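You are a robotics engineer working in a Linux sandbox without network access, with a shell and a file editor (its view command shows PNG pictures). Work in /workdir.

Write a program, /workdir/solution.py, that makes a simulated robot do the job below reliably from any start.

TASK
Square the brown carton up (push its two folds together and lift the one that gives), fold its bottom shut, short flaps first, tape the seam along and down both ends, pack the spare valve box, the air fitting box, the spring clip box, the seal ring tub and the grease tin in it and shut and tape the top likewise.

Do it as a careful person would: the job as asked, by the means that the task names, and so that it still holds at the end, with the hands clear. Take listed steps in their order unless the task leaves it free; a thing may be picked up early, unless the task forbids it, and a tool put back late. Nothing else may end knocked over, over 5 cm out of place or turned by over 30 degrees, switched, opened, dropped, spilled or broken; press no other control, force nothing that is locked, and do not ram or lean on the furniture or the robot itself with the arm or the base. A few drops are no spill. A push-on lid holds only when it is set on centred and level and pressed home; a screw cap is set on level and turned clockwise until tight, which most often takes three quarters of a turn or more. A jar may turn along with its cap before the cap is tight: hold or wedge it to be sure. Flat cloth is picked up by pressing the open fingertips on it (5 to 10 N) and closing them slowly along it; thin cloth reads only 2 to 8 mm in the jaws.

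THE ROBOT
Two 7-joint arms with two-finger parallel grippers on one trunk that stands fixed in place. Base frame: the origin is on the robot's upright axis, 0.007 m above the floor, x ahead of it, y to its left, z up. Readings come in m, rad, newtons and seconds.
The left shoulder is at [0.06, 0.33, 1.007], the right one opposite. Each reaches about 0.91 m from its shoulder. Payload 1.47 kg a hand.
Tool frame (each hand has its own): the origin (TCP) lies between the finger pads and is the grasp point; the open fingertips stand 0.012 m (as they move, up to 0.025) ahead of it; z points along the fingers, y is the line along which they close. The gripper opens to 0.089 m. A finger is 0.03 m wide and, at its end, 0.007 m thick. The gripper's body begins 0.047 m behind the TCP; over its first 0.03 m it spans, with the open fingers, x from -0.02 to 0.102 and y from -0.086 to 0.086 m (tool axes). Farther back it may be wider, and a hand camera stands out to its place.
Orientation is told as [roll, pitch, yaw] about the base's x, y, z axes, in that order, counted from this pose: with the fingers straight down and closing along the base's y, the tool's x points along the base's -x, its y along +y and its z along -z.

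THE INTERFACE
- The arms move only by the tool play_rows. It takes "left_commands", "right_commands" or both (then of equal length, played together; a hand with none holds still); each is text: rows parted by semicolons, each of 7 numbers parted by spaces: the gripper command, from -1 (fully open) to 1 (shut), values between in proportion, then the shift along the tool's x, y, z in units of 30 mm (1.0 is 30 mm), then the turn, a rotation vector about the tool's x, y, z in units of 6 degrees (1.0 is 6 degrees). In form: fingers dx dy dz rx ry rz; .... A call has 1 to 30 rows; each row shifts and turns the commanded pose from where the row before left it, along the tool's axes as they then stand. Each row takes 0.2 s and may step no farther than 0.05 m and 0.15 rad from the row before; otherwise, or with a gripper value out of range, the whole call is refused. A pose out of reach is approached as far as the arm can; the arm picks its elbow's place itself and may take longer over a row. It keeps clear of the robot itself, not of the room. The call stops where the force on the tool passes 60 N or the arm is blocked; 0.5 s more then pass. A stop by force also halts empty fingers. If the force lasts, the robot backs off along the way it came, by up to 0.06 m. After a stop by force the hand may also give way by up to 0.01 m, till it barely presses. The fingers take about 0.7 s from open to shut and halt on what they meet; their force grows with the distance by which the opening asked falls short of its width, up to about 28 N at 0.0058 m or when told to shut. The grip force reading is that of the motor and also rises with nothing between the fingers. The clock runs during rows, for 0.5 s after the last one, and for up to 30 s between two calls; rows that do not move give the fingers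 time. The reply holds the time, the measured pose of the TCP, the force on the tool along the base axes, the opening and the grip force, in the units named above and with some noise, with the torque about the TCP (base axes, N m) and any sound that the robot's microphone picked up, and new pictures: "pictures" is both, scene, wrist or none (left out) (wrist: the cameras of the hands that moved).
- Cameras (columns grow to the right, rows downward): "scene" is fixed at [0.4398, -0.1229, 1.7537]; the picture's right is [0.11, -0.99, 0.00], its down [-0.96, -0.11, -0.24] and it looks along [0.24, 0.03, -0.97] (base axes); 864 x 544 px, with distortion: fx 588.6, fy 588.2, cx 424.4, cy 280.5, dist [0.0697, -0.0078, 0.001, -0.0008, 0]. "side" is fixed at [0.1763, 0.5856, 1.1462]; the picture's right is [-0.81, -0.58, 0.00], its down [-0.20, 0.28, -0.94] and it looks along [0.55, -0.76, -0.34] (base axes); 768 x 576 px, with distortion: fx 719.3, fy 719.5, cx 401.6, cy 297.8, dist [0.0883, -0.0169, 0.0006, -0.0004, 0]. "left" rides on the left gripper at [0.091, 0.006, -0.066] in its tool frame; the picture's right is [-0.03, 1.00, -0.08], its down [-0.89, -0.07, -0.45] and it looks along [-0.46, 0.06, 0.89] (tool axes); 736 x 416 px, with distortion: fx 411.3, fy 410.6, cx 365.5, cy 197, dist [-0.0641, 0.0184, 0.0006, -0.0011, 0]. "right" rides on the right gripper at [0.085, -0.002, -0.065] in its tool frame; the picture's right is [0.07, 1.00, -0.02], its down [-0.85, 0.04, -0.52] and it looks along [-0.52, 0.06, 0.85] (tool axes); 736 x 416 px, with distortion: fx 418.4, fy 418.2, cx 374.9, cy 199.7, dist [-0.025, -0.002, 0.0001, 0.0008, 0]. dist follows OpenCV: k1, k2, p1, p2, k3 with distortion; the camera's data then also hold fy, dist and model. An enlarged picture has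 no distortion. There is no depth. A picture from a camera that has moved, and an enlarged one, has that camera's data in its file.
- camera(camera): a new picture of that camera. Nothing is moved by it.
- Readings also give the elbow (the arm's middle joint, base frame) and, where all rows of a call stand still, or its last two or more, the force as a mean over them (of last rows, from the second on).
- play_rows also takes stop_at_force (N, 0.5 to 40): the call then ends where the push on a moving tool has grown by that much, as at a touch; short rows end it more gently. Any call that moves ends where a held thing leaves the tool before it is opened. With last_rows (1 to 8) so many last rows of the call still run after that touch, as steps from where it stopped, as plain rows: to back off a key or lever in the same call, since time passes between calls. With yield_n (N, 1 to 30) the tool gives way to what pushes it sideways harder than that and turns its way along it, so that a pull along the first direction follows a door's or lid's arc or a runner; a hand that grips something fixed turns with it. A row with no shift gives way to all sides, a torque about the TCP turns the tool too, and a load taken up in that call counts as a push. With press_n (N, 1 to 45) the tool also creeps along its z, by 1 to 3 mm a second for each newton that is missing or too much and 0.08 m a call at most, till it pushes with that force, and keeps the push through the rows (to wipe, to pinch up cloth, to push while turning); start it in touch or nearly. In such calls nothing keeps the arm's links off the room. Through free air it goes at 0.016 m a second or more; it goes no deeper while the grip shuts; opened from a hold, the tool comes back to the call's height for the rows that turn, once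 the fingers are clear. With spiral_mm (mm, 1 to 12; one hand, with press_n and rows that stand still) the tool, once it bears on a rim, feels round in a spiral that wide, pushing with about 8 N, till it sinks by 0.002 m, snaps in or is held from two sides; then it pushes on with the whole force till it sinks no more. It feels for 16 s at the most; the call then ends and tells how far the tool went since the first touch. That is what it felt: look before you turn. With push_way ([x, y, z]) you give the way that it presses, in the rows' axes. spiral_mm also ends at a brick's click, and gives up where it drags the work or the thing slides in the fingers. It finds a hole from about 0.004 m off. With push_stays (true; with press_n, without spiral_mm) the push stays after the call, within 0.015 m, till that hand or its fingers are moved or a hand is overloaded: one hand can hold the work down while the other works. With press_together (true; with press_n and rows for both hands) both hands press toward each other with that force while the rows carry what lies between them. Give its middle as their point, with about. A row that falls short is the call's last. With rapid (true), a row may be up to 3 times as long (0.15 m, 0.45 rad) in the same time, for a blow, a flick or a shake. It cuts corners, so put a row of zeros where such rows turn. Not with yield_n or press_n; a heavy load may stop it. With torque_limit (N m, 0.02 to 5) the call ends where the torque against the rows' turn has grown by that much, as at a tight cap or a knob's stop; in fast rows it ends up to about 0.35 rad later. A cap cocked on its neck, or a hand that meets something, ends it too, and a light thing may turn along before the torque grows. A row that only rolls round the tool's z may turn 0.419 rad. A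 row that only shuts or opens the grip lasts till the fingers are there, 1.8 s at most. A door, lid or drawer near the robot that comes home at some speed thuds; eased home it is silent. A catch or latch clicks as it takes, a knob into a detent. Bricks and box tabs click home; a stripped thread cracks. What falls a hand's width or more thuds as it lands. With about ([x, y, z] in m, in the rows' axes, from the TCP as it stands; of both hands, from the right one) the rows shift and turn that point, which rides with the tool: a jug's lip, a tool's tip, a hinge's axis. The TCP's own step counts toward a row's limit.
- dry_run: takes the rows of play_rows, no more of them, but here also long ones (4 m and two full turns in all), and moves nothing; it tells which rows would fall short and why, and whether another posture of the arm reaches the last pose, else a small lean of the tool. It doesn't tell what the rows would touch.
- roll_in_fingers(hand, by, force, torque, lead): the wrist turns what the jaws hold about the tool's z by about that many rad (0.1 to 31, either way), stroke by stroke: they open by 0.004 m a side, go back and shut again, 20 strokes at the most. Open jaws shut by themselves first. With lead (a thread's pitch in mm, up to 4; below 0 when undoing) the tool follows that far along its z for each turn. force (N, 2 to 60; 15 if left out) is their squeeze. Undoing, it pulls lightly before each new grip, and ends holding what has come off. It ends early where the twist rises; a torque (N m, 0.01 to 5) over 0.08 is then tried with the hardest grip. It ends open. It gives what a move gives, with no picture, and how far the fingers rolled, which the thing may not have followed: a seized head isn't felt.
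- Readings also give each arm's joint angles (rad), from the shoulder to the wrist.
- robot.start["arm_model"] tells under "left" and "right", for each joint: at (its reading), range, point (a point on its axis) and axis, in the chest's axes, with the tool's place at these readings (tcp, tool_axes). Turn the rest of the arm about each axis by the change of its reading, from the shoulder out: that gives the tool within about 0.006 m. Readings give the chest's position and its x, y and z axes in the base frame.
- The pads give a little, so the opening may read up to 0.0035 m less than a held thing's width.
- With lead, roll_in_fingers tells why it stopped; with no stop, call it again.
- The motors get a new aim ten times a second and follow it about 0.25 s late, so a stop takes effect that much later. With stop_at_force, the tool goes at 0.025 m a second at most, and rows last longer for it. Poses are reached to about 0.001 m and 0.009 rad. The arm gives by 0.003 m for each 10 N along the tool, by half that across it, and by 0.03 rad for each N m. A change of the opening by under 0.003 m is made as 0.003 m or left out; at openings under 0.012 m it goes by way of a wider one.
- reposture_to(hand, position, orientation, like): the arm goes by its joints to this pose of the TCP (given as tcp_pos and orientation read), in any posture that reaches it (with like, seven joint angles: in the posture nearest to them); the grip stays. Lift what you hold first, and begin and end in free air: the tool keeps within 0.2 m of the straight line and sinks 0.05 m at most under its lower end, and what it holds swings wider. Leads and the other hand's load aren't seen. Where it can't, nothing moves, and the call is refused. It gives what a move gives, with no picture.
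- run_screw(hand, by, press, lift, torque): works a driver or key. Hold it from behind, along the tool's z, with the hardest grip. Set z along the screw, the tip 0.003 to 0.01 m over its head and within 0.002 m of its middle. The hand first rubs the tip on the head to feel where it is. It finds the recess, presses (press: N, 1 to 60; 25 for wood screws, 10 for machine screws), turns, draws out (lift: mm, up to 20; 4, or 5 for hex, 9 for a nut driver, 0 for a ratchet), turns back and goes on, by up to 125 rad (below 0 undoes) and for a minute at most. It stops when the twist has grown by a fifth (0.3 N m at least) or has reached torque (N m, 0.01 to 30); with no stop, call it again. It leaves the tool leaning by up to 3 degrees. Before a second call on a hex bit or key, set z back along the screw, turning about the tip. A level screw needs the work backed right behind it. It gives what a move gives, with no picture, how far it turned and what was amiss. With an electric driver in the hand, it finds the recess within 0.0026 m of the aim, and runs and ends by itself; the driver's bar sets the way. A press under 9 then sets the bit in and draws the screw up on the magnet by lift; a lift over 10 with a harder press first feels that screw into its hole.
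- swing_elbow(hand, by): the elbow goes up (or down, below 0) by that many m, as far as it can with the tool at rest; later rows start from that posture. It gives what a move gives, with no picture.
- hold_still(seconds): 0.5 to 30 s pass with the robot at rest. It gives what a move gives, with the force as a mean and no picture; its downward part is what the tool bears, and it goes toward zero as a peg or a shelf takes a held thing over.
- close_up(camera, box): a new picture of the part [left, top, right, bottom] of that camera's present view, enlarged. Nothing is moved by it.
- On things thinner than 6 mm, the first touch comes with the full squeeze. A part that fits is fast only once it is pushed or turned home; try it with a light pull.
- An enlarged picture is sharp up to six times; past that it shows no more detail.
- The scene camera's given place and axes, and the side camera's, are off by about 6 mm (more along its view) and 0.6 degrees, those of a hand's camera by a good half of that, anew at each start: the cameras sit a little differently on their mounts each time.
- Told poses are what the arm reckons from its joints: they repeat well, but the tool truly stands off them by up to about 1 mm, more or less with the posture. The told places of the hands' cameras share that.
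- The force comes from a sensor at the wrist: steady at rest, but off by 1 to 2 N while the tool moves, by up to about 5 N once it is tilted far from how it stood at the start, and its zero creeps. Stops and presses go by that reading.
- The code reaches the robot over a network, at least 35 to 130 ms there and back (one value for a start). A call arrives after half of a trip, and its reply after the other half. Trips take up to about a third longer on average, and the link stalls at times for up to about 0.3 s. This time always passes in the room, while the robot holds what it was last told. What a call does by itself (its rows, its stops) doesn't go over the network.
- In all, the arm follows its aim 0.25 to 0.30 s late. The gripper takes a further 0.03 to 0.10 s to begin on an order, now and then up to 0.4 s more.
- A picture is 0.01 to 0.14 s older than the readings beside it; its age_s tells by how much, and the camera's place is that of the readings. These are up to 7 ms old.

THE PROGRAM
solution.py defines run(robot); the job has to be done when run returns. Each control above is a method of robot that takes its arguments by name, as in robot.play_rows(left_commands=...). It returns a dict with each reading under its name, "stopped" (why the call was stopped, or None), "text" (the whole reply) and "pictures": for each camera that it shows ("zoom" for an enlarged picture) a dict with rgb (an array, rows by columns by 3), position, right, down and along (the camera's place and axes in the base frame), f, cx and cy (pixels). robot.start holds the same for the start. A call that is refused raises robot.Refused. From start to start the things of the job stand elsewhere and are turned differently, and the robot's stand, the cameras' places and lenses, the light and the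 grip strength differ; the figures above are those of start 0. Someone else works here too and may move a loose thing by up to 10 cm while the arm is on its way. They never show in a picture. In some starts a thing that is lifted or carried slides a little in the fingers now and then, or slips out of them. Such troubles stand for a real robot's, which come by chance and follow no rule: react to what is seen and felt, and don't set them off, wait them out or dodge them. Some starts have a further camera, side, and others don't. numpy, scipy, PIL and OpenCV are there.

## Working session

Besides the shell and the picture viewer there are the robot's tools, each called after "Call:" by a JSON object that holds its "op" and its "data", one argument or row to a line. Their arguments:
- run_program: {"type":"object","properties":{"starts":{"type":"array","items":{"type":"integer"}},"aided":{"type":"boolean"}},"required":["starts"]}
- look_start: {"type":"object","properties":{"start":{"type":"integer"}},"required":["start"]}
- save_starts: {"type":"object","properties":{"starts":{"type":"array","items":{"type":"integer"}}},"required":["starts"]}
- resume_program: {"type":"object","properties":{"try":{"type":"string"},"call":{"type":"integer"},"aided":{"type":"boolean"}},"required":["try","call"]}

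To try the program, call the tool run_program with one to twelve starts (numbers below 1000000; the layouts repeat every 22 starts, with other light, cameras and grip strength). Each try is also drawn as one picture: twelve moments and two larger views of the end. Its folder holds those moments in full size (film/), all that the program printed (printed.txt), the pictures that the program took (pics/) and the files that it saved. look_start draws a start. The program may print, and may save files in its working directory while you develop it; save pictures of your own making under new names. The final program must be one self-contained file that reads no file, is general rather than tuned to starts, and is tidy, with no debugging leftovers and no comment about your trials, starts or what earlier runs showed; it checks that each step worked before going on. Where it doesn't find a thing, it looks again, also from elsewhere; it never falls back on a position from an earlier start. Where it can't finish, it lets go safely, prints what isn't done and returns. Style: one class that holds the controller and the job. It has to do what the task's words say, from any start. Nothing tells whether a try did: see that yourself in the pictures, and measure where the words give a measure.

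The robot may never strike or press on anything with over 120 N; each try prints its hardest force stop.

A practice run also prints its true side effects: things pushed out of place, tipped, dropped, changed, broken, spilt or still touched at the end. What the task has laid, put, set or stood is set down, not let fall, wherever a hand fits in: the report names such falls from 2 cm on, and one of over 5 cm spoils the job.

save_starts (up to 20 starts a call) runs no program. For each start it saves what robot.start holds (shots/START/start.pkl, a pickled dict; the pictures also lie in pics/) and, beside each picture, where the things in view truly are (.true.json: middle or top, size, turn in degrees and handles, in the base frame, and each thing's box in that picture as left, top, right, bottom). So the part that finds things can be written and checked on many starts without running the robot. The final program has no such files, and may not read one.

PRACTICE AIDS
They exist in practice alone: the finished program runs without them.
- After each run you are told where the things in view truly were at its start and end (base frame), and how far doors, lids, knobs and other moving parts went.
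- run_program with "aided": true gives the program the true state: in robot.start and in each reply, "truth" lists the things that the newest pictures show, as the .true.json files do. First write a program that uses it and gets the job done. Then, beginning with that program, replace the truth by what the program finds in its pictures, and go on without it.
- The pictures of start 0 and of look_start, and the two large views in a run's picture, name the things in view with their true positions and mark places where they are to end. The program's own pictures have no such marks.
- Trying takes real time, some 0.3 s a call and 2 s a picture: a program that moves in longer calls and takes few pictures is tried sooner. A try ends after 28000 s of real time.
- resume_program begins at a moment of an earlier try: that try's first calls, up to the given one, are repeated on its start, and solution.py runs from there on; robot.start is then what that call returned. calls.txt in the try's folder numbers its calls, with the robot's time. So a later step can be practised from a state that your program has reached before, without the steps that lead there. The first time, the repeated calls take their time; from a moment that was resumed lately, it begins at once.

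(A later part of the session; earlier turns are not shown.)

View /workdir/v/a.png

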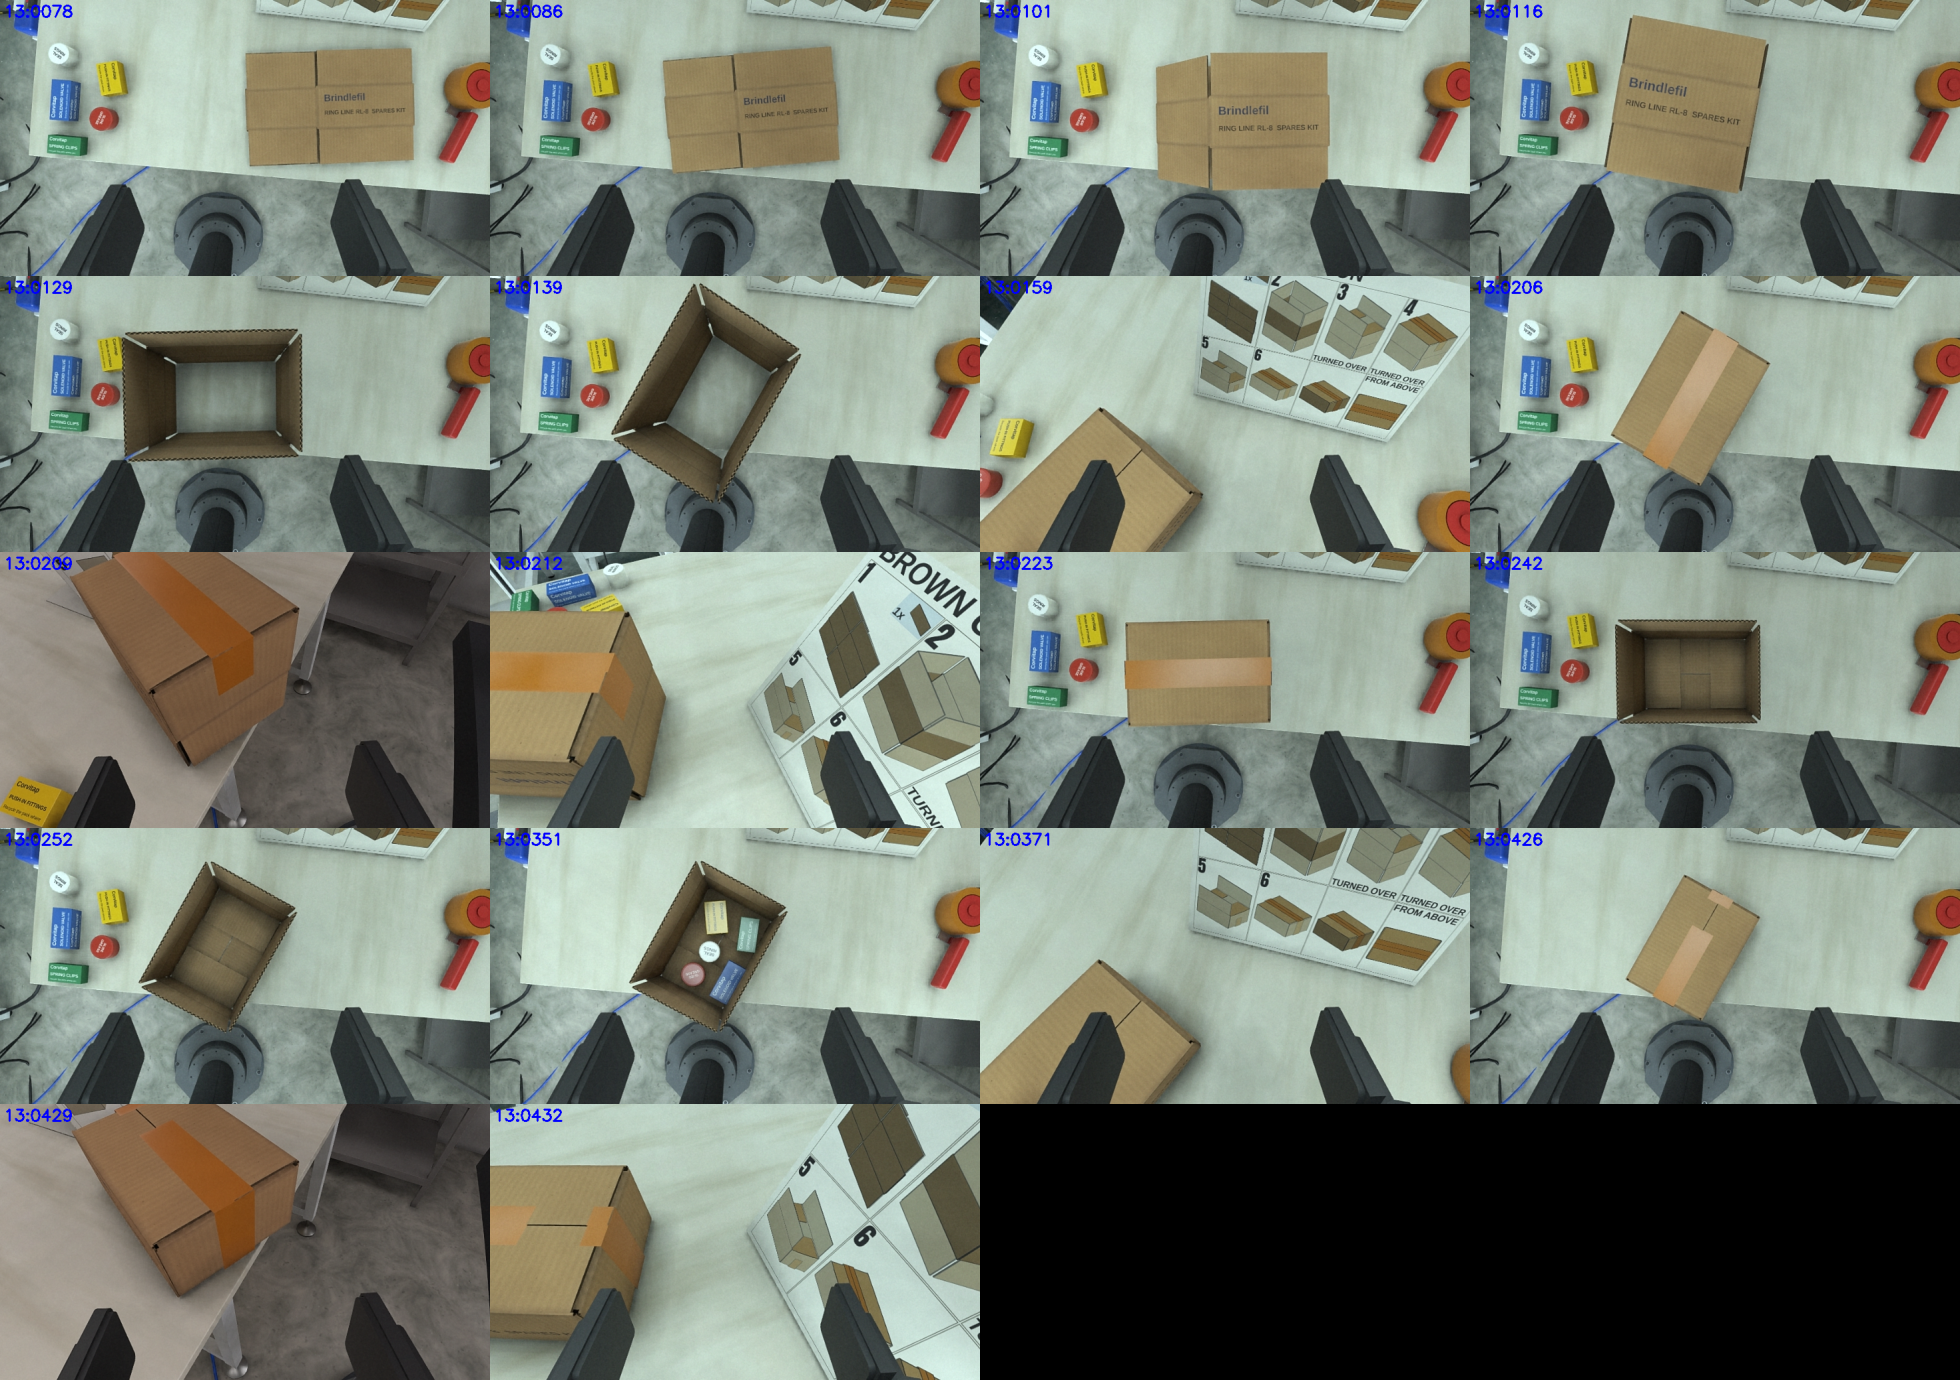

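```bash
cd /workdir && ls . src dev runs | head -150 && wc -l src/*
```

```text
.:
dev
pics
runs
shots
solution.py
src
start0
v

dev:
base.py
build.py
cap.py
e1.py
e10.py
e2.py
e3.py
e4.py
e5.py
e6.py
e7.py
e8.py
e9.py
ed.py
g1.py
k1.py
k2.py
k3.py
k4.py
k5.py
k6.py
k7.py
k8.py
last.sh
lib.py
mall.sh
mk.sh
mock.py
mock2.py
mont.py
pk.py
pk2.py
plan_view.py
post.py
pp.py
shim.py
sq.py
sum.sh
summ.py
top.py
tr.sh
util.py
x1.py

runs:
003_start0
004_start0
005_start0
006_start0
007_start0
008_start0
010_start0
011_start0
012_start0
013_start0
014_start0
015_start0
016_start0
017_start0
018_start0
019_start0
020_start0
021_start0
022_start0
023_start0
024_start0
025_start0
026_start0
027_start0
028_start0
029_start0
030_start0
031_start0
032_start0
033_start0
034_start0
035_start0
036_start0
037_start0
038_start0
039_start0
040_start22
040_start44
040_start66
041_start22
042_start22
043_start1
043_start13
043_start14
043_start17
043_start19
043_start2
043_start3
043_start5
043_start8
043_start9
044_start5
044_start8
045_start2
045_start5
045_start8
046_start11
046_start13
046_start14
046_start17
046_start20
046_start5
046_start7
046_start8

src:
a_head.py
b_ctl.py
c_see.py
d_job.py
  161 src/a_head.py
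  201 src/b_ctl.py
   52 src/c_see.py
  686 src/d_job.py
 1100 total
```

```bash
cd /workdir && cat src/a_head.py src/b_ctl.py
```

```text
"""Squares up a carton, shuts and tapes its bottom, packs five items, and shuts and tapes its top.

Lengths are in metres and angles in degrees. A pose is a pair: position and rotation matrix. A heading is a
level direction, counted from the base's x axis.
"""
import itertools

import cv2
import numpy as np
from scipy.optimize import least_squares
from scipy.spatial.transform import Rotation

X, Y, Z = np.eye(3)
DOWN = np.diag([-1.0, 1.0, -1.0])
HANDS = ("left", "right")

# The robot.
OPEN = 0.0888
STIFFNESS = 1150.0  # N/m at the tool
TIP = np.array([0, 0, 0.024])  # the end of the shut fingers, in the tool frame
LENS = np.array([0.088, 0, -0.066])
PITCHES = (10, 25, 40)  # at which the left hand can take an item from the table
POSTURE_PIN = [0.19, 0.87, 1.08, 1.91, -1.95, 1.31, 0.54]
POSTURE_TAPE = [-0.73, 0.6, 0.9, 1.3, 0.46, 1.1, 1.87]
POSTURE_TIP = {"left": [0.45, 0.46, -0.33, 2.03, 2.11, 1.19, -2.25],
               "right": [0.16, 0.8, -0.72, 1.69, 1.83, 1.86, -2.08]}

# The carton: half its inside length and width, its board and flaps, and the height of its walls' middle
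# over the table in each of the three ways in which it rests.
HALF_LENGTH, HALF_WIDTH, BOARD, FLAP = 0.12, 0.085, 0.0036, 0.086
HALF_HEIGHT = 0.052  # from the walls' middle to the hinge of a long flap
SHORT_DROP = 0.0045  # how much lower the short flaps are hinged
ON_SIDE, ON_FLAPS, ON_BOTTOM = 0.0886, 0.1355, 0.0538
ACROSS, ASKEW = 90, 150  # headings of its length: for work from both ends, and for folding, packing and taping

# The tape gun's frame: the origin is the roller's middle, x points from the handle toward the roller, and z is
# up while the gun lies on its side.
GUN_HALF_WIDTH = 0.029
GUN_GRIP = np.array([-0.190, 0.033, 0.002])
GUN_MIDDLE = np.array([-0.1415, 0.0505, 0])
GUN_HUB = np.array([-0.102, 0.060, 0.025])
ROLLER = 0.0115

# The items in the order of packing. size: usual length, width and height. slot: where it is set down, along and
# across the carton. turn, pitch: how the hand stands there. lead: how far ahead of its middle it is gripped.
# sweep: whether it is then pushed over to the wall, where the open hand does not fit.
ITEMS = {
    "spare valve box": dict(size=(0.095, 0.046, 0.038), round=False, slot=(0.054, -0.002), turn=0, pitch=4,
                            lead=0.014, sweep=True),
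    "spring clip box": dict(size=(0.080, 0.044, 0.030), round=False, slot=(-0.057, -0.002), turn=0, pitch=23,
                            lead=-0.020, sweep=True),
    "seal ring tub": dict(size=(0.050, 0.050, 0.040), round=True, slot=(0.011, 0.007), turn=47, pitch=19,
                          lead=0, sweep=False),
    "air fitting box": dict(size=(0.075, 0.050, 0.034), round=False, slot=(-0.064, 0.032), turn=34, pitch=30,
                            lead=-0.012, sweep=False),
    "grease tin": dict(size=(0.052, 0.052, 0.032), round=True, slot=(0.074, 0.015), turn=-33, pitch=-14,
                       lead=0, sweep=False),
}


def unit(vector):
    return np.asarray(vector, float) / np.linalg.norm(vector)


def sin(angle):
    return np.sin(np.radians(angle))


def cos(angle):
    return np.cos(np.radians(angle))


def wrap(angle):
    return (angle + 180) % 360 - 180


def level(heading):
    return np.array([cos(heading), sin(heading), 0])


def heading_of(vector):
    return np.degrees(np.arctan2(vector[1], vector[0]))


def turn(axis, angle):
    return Rotation.from_rotvec(unit(axis) * np.radians(angle)).as_matrix()


def tool(heading, pitch=0, roll=0):
    """Fingers down and the camera toward heading; pitch swings the fingers that way, roll to the left of it."""
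    return turn(Z, heading) @ turn(X, roll) @ turn(Y, -pitch) @ np.diag([1.0, -1.0, -1.0])


def placed(point, rotation, spot=TIP):
    """The pose that brings a spot of the tool to a point."""
    return point - rotation @ spot, rotation


def shifted(pose, by):
    return pose[0] + by, pose[1]


def touching(point, normal, rotation):
    """The pose in which the shut fingers just touch a surface at a point."""
    way = -rotation.T @ normal
    corner = np.append(np.clip(4 * way[:2], -1, 1) * [0.010, 0.002], TIP[2] - 0.005)
    return placed(point, rotation, corner + 0.005 * way)


def distance_to(thing, points):
    """How far points are from an upright box or cylinder."""
    local = (np.atleast_2d(points) - thing["foot"]) @ turn(Z, thing["heading"])
    half = np.array(thing["size"][:2]) / 2
    if thing["round"]:
        aside = np.linalg.norm(local[:, :2], axis=1) - half[0]
    else:
        beyond = np.abs(local[:, :2]) - half
        aside = np.linalg.norm(np.maximum(beyond, 0), axis=1) + np.minimum(beyond.max(axis=1), 0)
    return np.maximum(aside, local[:, 2] - thing["size"][2])


def outline_of(thing):
    """Points round the foot of an upright box or cylinder."""
    ring = np.array([level(angle) for angle in range(0, 360, 15)])
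    if not thing["round"]:
        ring /= np.abs(ring).max(axis=1, keepdims=True)
    return thing["foot"] + (ring * thing["size"] / 2) @ turn(Z, thing["heading"]).T


def hand_points(pose, opening):
    """The outermost points of a hand: fingers, knuckles, body, camera and wrist."""
    spots = []
    for side in (1, -1):
        for x in (-0.0155, 0, 0.0155):
            spots += [(x, side * (opening / 2 + 0.0065), 0.022), (x, side * (opening / 2 + 0.0125), 0.008),
                      (x, side * opening / 2, 0.022)]
        spots += [(0, side * (0.054 + 0.38 * opening), -0.055), (-0.056, side * 0.017, -0.082),
                  (0.11, side * 0.021, -0.07), (0, side * 0.05, -0.16), (side * 0.05, 0, -0.16)]
    return pose[0] + np.array(spots) @ pose[1].T


def project(picture, points):
    """The pixels at which a picture shows points."""
    axes = np.array([picture["right"], picture["down"], picture["along"]])
    local = (points - np.asarray(picture["position"])) @ axes.T
    x, y = local[..., 0] / local[..., 2], local[..., 1] / local[..., 2]
    k1, k2, p1, p2, k3 = picture.get("dist", np.zeros(5))
    r2 = x * x + y * y
    gain = 1 + r2 * (k1 + r2 * (k2 + r2 * k3))
    u = x * gain + 2 * p1 * x * y + p2 * (r2 + 2 * x * x)
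    v = y * gain + p1 * (r2 + 2 * y * y) + 2 * p2 * x * y
    return np.stack([picture["f"] * u + picture["cx"], picture.get("fy", picture["f"]) * v + picture["cy"]], -1)


def on_level(picture, pixels, height):
    """The points at a height that a picture shows at pixels."""
    lens = np.array([[picture["f"], 0, picture["cx"]], [0, picture.get("fy", picture["f"]), picture["cy"]], [0, 0, 1]])
    pixels = np.asarray(pixels, float).reshape(-1, 1, 2)
    flat = cv2.undistortPoints(pixels, lens, np.asarray(picture.get("dist", np.zeros(5)), float)).reshape(-1, 2)
    rays = flat @ np.array([picture["right"], picture["down"]]) + picture["along"]
    return picture["position"] + rays * (height - picture["position"][2]) / rays[:, 2:]


class CartonPacker:
    """The controller and the job. A step that cannot be done raises RuntimeError."""

    def __init__(self, robot):
        self.robot = robot
        self.now = robot.start
        self.arms = {hand: self.read_arm(hand) for hand in HANDS}
        self.aim = {hand: self.pose(hand) for hand in HANDS}
        self.opening = {hand: self.now[hand + "_opening"] for hand in HANDS}
        self.holding = {hand: False for hand in HANDS}
        self.sounds = []
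        self.table = 0.76  # its height: a guess for the first look, then felt
        self.edges = []  # its front and left edge, each as an inward normal and a distance
        self.spot = None  # where on it the carton is worked on
        self.foot, self.heading, self.middle = None, ACROSS, ON_SIDE  # how the carton rests
        self.items = {}  # those that are on the table
        self.gun = None  # the tape gun's pose on the table
        self.gun_home = None
        self.gun_in_hand = None

    # ------------------------------------------------------------------------------------------------ kinematics

    def read_arm(self, hand):
        start = self.robot.start
        model = start["arm_model"][hand]
        axes, origin = np.array(start["chest axes"]), np.array(start["chest position"])
        return dict(at=np.array(model["at"]), range=np.array(model["range"]).T,
                    points=np.array(model["point"]) @ axes + origin,
                    axes=np.array([unit(axis) for axis in np.array(model["axis"]) @ axes]),
                    tcp=np.array(model["tcp"]) @ axes + origin,
                    rotation=Rotation.from_matrix((np.array(model["tool_axes"]) @ axes).T).as_matrix())

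    def forward(self, hand, joints):
        """The tool's pose at these joint angles, and the Jacobian."""
        arm = self.arms[hand]
        turns = Rotation.from_rotvec(arm["axes"] * (joints - arm["at"])[:, None]).as_matrix()
        rotation, shift = np.eye(3), np.zeros(3)
        points, axes = np.empty((7, 3)), np.empty((7, 3))
        for i in range(7):
            points[i], axes[i] = rotation @ arm["points"][i] + shift, rotation @ arm["axes"][i]
            rotation = rotation @ turns[i]
            shift = points[i] - rotation @ arm["points"][i]
        tcp = rotation @ arm["tcp"] + shift
        return (tcp, rotation @ arm["rotation"]), np.vstack([np.cross(axes, tcp - points).T, 0.3 * axes.T])

    def inverse(self, hand, pose, like=None):
        """Joint angles for a pose, near a posture; by default the one with the elbow up."""
        if like is None:
            side = 1 if hand == "left" else -1
            bearing = self.bearing(hand, pose[0])
            roll = wrap(heading_of(pose[1][:, 0]) - bearing)
            like = [-side * np.radians(bearing), 0.4, 0, 1.5, 0, 1.0, side * np.radians(roll)]
        joints = np.array(like, float)
        low, high = self.arms[hand]["range"]
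        for _ in range(200):
            (tcp, rotation), jacobian = self.forward(hand, joints)
            error = np.append(pose[0] - tcp, 0.3 * Rotation.from_matrix(pose[1] @ rotation.T).as_rotvec())
            size = np.linalg.norm(error)
            if size < 3e-4:
                return joints
            step = jacobian.T @ np.linalg.solve(jacobian @ jacobian.T + (1e-5 + 0.02 * size) * np.eye(6), error)
            joints = np.clip(joints + step * min(1, 0.4 / np.abs(step).max()), low + 0.02, high - 0.02)
        raise RuntimeError(f"the {hand} arm does not reach {np.round(pose[0], 3)}")

    def bearing(self, hand, point):
        return heading_of(point - self.arms[hand]["points"][0])

    def within_reach(self, hand, pose):
        """Whether the wrist is near enough to the shoulder in this pose."""
        along = pose[1][:, 2]
        wrist = pose[0] - 0.247 * along - self.arms[hand]["points"][0]
        return np.linalg.norm(wrist - 0.076 * unit(wrist - along * (wrist @ along))) < 0.632

    # ---------------------------------------------------------------------------------------------------- motion

    def call(self, control, **arguments):
        reply = getattr(self.robot, control)(**arguments)
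        if "left_tcp_pos" in reply:
            self.now = reply
        for line in reply["text"].splitlines():
            if line.startswith("heard:"):
                self.sounds += [sound.strip() for sound in line[6:].split(",")]
        return reply

    def pose(self, hand):
        rotation = Rotation.from_euler("xyz", self.now[hand + "_orientation"]).as_matrix() @ DOWN
        return np.array(self.now[hand + "_tcp_pos"]), rotation

    def force(self, hand):
        return np.array(self.now[hand + "_wrist_force"])

    def has_hold(self, hand):
        return self.now[hand + "_opening"] > 0.004 and self.now[hand + "_finger_force"] > 1.5

    def move(self, speed=0.2, spin=40, **ways):
        """Takes the hands named (left=, right=) through a pose or a list of poses, in step.

        With stop_at_force, it returns whether a touch ended the move. It also ends where a held thing is lost.
        """
        options = {key: ways.pop(key) for key in list(ways) if key not in HANDS}
        ways = {hand: [way] if isinstance(way, tuple) else way for hand, way in ways.items()}
        steps, last = [], {hand: self.aim[hand] for hand in ways}
        for poses in zip(*ways.values()):
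            goal = dict(zip(ways, poses))
            shifts = {hand: goal[hand][0] - last[hand][0] for hand in ways}
            turns = {hand: Rotation.from_matrix(last[hand][1].T @ goal[hand][1]).as_rotvec() for hand in ways}
            seconds = max(max(np.linalg.norm(shifts[hand]) / speed, np.degrees(np.linalg.norm(turns[hand])) / spin)
                          for hand in ways)
            for part in np.linspace(0, 1, int(seconds / 0.2) + 2)[1:]:
                steps.append({hand: (last[hand][0] + part * shifts[hand],
                                     last[hand][1] @ Rotation.from_rotvec(part * turns[hand]).as_matrix())
                              for hand in ways})
            last = goal
        for first in range(0, len(steps), 30):
            chunk = steps[first:first + 30]
            commands = {hand + "_commands": ";".join(self.row(hand, step[hand]) for step in chunk) for hand in ways}
            reply = self.call("play_rows", **commands, **options)
            short = "out of reach" in reply["text"]
            if not (reply["stopped"] or short):
                continue
            self.aim = {hand: self.pose(hand) for hand in HANDS}
            if short:
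                raise RuntimeError("a pose was out of reach")
            if "left the tool" not in reply["stopped"]:
                if "stop_at_force" in options:
                    return True
                raise RuntimeError("a move was stopped: " + reply["stopped"])
            if any(self.holding[hand] and not self.has_hold(hand) for hand in ways):
                return False
            done = np.argmin([sum(np.linalg.norm(step[hand][0] - self.aim[hand][0])
                                  + 0.1 * np.linalg.norm(step[hand][1] - self.aim[hand][1]) for hand in ways)
                              for step in chunk])
            rest = {hand: [step[hand] for step in steps[first + done:]] for hand in ways}
            return self.move(speed, spin, **rest, **options)
        return False

    def row(self, hand, pose):
        """The row that takes a hand on from its aim to a pose, which becomes its aim."""
        position, rotation = self.aim[hand]
        self.aim[hand] = pose
        numbers = [np.clip(1 - 2 * self.opening[hand] / OPEN, -1, 1), *(rotation.T @ (pose[0] - position) / 0.03),
                   *(Rotation.from_matrix(rotation.T @ pose[1]).as_rotvec(degrees=True) / 6)]
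        return " ".join(f"{number:.5f}" for number in numbers)

    def move_pairs(self, pairs, **options):
        return self.move(left=[pair[0] for pair in pairs], right=[pair[1] for pair in pairs], **options)

    def shift(self, hand, *steps, **options):
        """Moves a hand by one vector after another."""
        return self.move(**{hand: [shifted(self.aim[hand], by) for by in np.cumsum(steps, axis=0)]}, **options)

    def fingers(self, hand, opening):
        self.opening[hand] = opening
        self.move(**{hand: self.aim[hand]})

    def travel(self, hand, pose, like=None):
        """Takes an arm through free air to a pose, in a chosen posture."""
        goal = self.inverse(hand, pose, like)
        for parts in (1, 3, 8):
            start = np.array(self.now[hand + "_joint angles"])
            try:
                for part in range(1, parts + 1):
                    joints = start + (goal - start) * part / parts
                    self.reposture(hand, pose if part == parts else self.forward(hand, joints)[0], joints)
                return
            except self.robot.Refused:
                continue
        raise RuntimeError(f"the {hand} arm found no way to {np.round(pose[0], 3)}")

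    def reposture(self, hand, pose, joints):
        for _ in range(3):
            reply = self.call("reposture_to", hand=hand, position=pose[0].tolist(), like=joints.tolist(),
                              orientation=Rotation.from_matrix(pose[1] @ DOWN).as_euler("xyz").tolist())
            self.aim[hand] = self.pose(hand)
            if not reply["stopped"]:
                return
            if "left the tool" not in reply["stopped"]:
                break
        raise RuntimeError("a move was stopped: " + reply["stopped"])

    def rest(self, hand):
        """Takes an arm up and out of the way, to where its camera overlooks its side of the table."""
        self.travel(hand, (np.array([0.57, 0.24 if hand == "left" else -0.5, 1.22]), tool(0, 36)))

    def drag(self, hand, top, to_edge, way):
        """Slides a thing by a vector: hooked behind its edge or, where that is too far off, by pressing on its top."""
        aside = abs(sin(self.bearing(hand, top) - heading_of(way)))
        hook = top - (to_edge + 0.009 + 0.016 * aside) * unit(way) - 0.007 * Z
        for point, pitch in itertools.product((hook, top), (20, 35, 45, 52, 58)):
            pose = touching(point, Z, tool(self.bearing(hand, point), pitch))
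            if self.within_reach(hand, pose):
                break
        self.travel(hand, shifted(pose, 0.09 * Z))
        self.opening[hand] = 0.02
        self.move(**{hand: shifted(pose, 0.02 * Z)}, speed=0.1)
        if self.move(**{hand: pose if point is hook else shifted(pose, -0.01 * Z)}, stop_at_force=3):
            self.shift(hand, -0.021 * Z, speed=0.04)
        self.shift(hand, way + 0.009 * unit(way), speed=0.07)
        self.shift(hand, 0.1 * Z)
```

```bash
cd /workdir && cat src/c_see.py dev/shim.py dev/build.py
```

```text
    # ---------------------------------------------------------------------------------------------------- seeing

    def picture(self, camera):
        if camera in HANDS and not self.holding[camera] and self.opening[camera] < OPEN:
            self.fingers(camera, OPEN)
        return self.call("camera", camera=camera)["pictures"][camera]

    def overlook_carton(self):
        """A picture of the work spot, from high above it."""
        self.travel("right", (self.spot + [-0.05, -0.04, 0.52], tool(0, 33)))
        return self.picture("right")

    def look_for_items(self, names):
        self.rest("left")
        self.find_items([self.picture("left")], names)

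    def look_closely(self, hand, name, pose):
        self.travel(hand, shifted(pose, 0.03 * Z - 0.075 * pose[1][:, 2]))
        before = self.items[name]
        self.find_items([self.picture(hand)], [name])
        return np.linalg.norm(self.items[name]["foot"] - before["foot"]) < 0.015

    def look_at_sleeve(self):
        return self.find_sleeve(self.overlook_carton())

    def look_at_carton(self, shut):
        self.find_carton(self.overlook_carton(), shut)

    def look_at_seam(self):
        """Looks at the shut carton past the left hand, which holds it."""
        self.travel("right", placed(self.at(-0.13, -0.13, self.middle + 0.38), tool(10, 55), LENS))
        self.find_carton(self.picture("right"), shut=True)

    def look_at_gun(self):
        self.rest("right")
        self.find_gun(self.picture("right"))

    def gun_is_still_there(self):
        before = self.gun
        self.find_gun(self.picture("right"))
        return np.linalg.norm(self.gun[0] - before[0]) < 0.02

    def look_at_ends(self):
        """Pictures of the near and the far end wall."""
        pictures = []
        for hand, along, across, heading in (("left", 0.28, 0.11, -65), ("right", -0.25, -0.15, 62)):
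            lens = self.at(along, across, self.middle + 0.25)
            self.travel(hand, placed(lens, tool(heading, 68), LENS))
            pictures.append(self.picture(hand))
            self.rest(hand)
        return pictures


import sys, pickle, base64, traceback
np.set_printoptions(precision=4,suppress=True,linewidth=200)
J=lambda v,k=1:'['+' '.join('%.*f'%(k,x) for x in v)+']'
class Dev(CartonPacker):
    n=0; seen={}
    def call(s,control,**k):
        try: r=super().call(control,**k); s.n+=1
        except s.robot.Refused as e: s.n+=1; print(s.n+BASE,'REFUSED',str(e)[:250],k.get('like'),file=TRACE); raise
        f=sys._getframe(1); names=[]
        while f and f.f_code.co_name!='run':
            if f.f_code.co_name not in ('move','move_pairs','shift','reposture','picture','<lambda>'): names.append('%s:%d'%(f.f_code.co_name,f.f_lineno))
            f=f.f_back
        s.where='<'.join(names[:3])
        for t in r.get('truth',[]):
            s.seen[t['name']]=t
            if t['name'].endswith('right wall'): s.seen['brown carton left wall']=t
            if t['name'].endswith('back wall'): s.seen['brown carton left wall']=dict(now=180-t['now'])
        hands=[h for h in HANDS if h+'_commands' in k or k.get('hand')==h or (control!='camera' and np.linalg.norm(s.force(h))>6)]
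        notes=' | '.join(l for l in r['text'].split('\n') if l and not l.startswith(('left_','right_','chest','clock')) and 'joints allow' not in l and 'as was asked' not in l)+' TOUCH'*('as was asked' in r['text'])
        print(s.n+BASE,'%.0f'%s.now['clock'],s.where,*['%s p%s F%s o%.1f/%.0f q%s'%(h[0],J(s.pose(h)[0]*1e3,0),J(s.force(h)),s.now[h+'_opening']*1e3,s.now[h+'_finger_force'],J(s.now[h+'_joint angles'])) for h in hands],notes[:140] if control!='camera' else '',file=TRACE)
        if control=='camera':
            p=dict(r['pictures'][k['camera']]); p['rgb']=cv2.imencode('.png',p['rgb'])[1]
            pickle.dump(dict(pic=p,cam=k['camera'],where=s.where,truth=r.get('truth'),state=s.dump(),pose={h:s.pose(h) for h in HANDS}),open('p%04d.pkl'%(s.n+BASE),'wb'))
        return r
    def dump(s): return {k:v for k,v in s.__dict__.items() if k not in ('robot','now','n')}
    def state(s):
        return {t['name'].replace('brown carton ','').replace(' flap','').replace(' bottom','B').replace(' top','T'):t['now'] for t in s.now.get('truth',[]) if abs(t.get('now',0))>1}
class Aided(Dev):
    def T(s,name): return s.seen[name]
    def find_edges(s,pictures):
        if hasattr(CartonPacker,'find_edges'): return CartonPacker.find_edges(s,pictures)
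        x,a,y=min({(0.663, -0.14): (0.495, 2, 0.47), (0.677, -0.207): (0.52, 5, 0.47), (0.66, -0.237): (0.485, -4, 0.4), (0.604, -0.178): (0.49, 0, 0.42), (0.672, -0.18): (0.495, 0, 0.44), (0.663, -0.175): (0.545, -2, 0.42), (0.625, -0.194): (0.485, 3, 0.45), (0.712, -0.241): (0.48, 5, 0.36), (0.677, -0.167): (0.475, 3, 0.5), (0.674, -0.221): (0.51, -4, 0.38), (0.678, -0.21): (0.5, 7, 0.45), (0.634, -0.319): (0.495, -5, 0.3), (0.61, -0.209): (0.48, 5, 0.46), (0.645, -0.269): (0.485, -6, 0.35), (0.617, -0.271): (0.465, -6, 0.37), (0.695, -0.15): (0.51, 6, 0.5), (0.65, -0.215): (0.495, -4, 0.48), (0.634, -0.149): (0.53, 4, 0.49), (0.652, -0.19): (0.48, 1, 0.44), (0.682, -0.193): (0.525, 3, 0.45), (0.661, -0.097): (0.485, 7, 0.48), (0.648, -0.148): (0.48, 4, 0.44)}.items(),key=lambda t:np.linalg.norm(np.subtract(t[0],s.T('brown carton')['centre'][:2])))[1]; s.edges=[(level(a),x*cos(a)),(level(a-90),level(a-90)@[.6,y,0])]
    def survey(s,pictures):
        s.find_items(pictures,list(ITEMS)); s.find_sleeve(None)
    def find_items(s,pictures,names):
        for n in names:
            t=s.T(n); s.items[n]=dict(foot=np.array([*t['centre'][:2],s.table]),heading=t['yaw'],size=tuple(t['size']),round=ITEMS[n]['round'])
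    def find_sleeve(s,pic):
        t=s.T('brown carton'); s.foot=np.array([*t['centre'][:2],s.table]); s.heading=t['yaw']+180
        a=s.seen.get('brown carton left wall',{'now':2})['now']; print('  sleeve',s.foot,s.heading,a); return a
    def find_carton(s,pic,shut):
        t=s.T('brown carton inside'); f=np.array([*t['top'][:2],s.table]); h=t['yaw']%180
        print('  carton off',J((f-s.foot)*1e3),'%.1f'%(h-s.heading),s.state()); s.foot,s.heading=f,h
    def gun_true(s):
        t=s.T('red tape gun'); C=np.array(t['centre']); u=unit(np.array(t['handles'][0])-C)
        z=unit(np.cross(u,s.pose('right')[1][:,1])) if s.holding['right'] else Z
        x=turn(z,-np.degrees(np.arctan2(-17.5,-93.4)))@u; G=np.column_stack([x,np.cross(z,x),z]); G=Rotation.from_matrix(G).as_matrix()
        return C-G@GUN_MIDDLE,G
    def find_gun(s,pic):
        if not any('gun' in t['name'] for t in s.now['truth']): s.travel('right',(np.array([.68,-.55,s.table+.17]),tool(-10,38))); s.picture('right')
        s.gun=s.gun_true(); s.gun_home=s.gun_home or s.gun
    def note_gun_in_hand(s): s.picture('right')
    def measure_gun_in_hand(s):
        s.picture('right'); r,G=s.gun_true(); p,R=s.pose('right'); s.gun_in_hand=G.T@(p-r),G.T@R
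        print('  in hand',J(s.gun_in_hand[0]*1e3),J(Rotation.from_matrix(G.T@R@tool(0).T).as_rotvec(degrees=True)))
def run(robot):
    global TRACE
    sys.stdout=open('log.txt','w',buffering=1); TRACE=open('trace.txt','w',buffering=1)
    C=Aided if AIDED else Dev
    if STATE:
        s=C.__new__(C); s.robot=robot; s.now=robot.start; s.__dict__.update(pickle.loads(base64.b64decode(STATE)))
    else: s=C(robot)
    try:
        for i,(name,step) in enumerate(s.steps()):
            if i<FIRST: continue
            pickle.dump((s.n+BASE,s.dump()),open('s%02d.pkl'%i,'wb'))
            if i>LAST: break
            print('STEP',i,name,'call',s.n+BASE,'t %.0f'%s.now.get('clock',0)); step()
            if i==0: print('  table %.4f'%s.table,s.spot,[(J(n,2),round(d,3)) for n,d in s.edges])
        print('END',s.n+BASE,s.state())
    except Exception as e:
        print('FAIL',s.n+BASE,repr(e)[:300],[ '%s:%d'%(f.name,f.lineno) for f in traceback.extract_tb(e.__traceback__)][1:7])
        for c in ('scene','side'):
            try: s.picture(c); print(s.state())
            except Exception: pass
"""build.py final | build.py aided|dev [last] [run first]"""
import sys,pickle,base64,glob
src=''.join(open(f).read() for f in sorted(glob.glob('/workdir/src/[a-d]_*.py')))
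a=sys.argv[1:]; extra=''
if a[-1].endswith('.py'): extra=open(a.pop()).read()
if a[0]=='final': out=src+open('/workdir/src/e_run.py').read()
else:
    last=int(a[1]) if len(a)>1 else 99; first=0; st=''; base=0
    if len(a)>2:
        first=int(a[3]); d=glob.glob('/workdir/runs/%s*'%a[2])[0]
        base,state=pickle.load(open('%s/s%02d.pkl'%(d,first),'rb')); st=base64.b64encode(pickle.dumps(state)).decode(); print('resume',d,base)
    out=src+open('/workdir/dev/shim.py').read()+'AIDED=%r;FIRST=%d;LAST=%d;BASE=%d;STATE=%r\n'%(a[0]=='aided',first,last,base,st)
out+=extra
open('/workdir/solution.py','w').write(out); compile(out,'s','exec')
```

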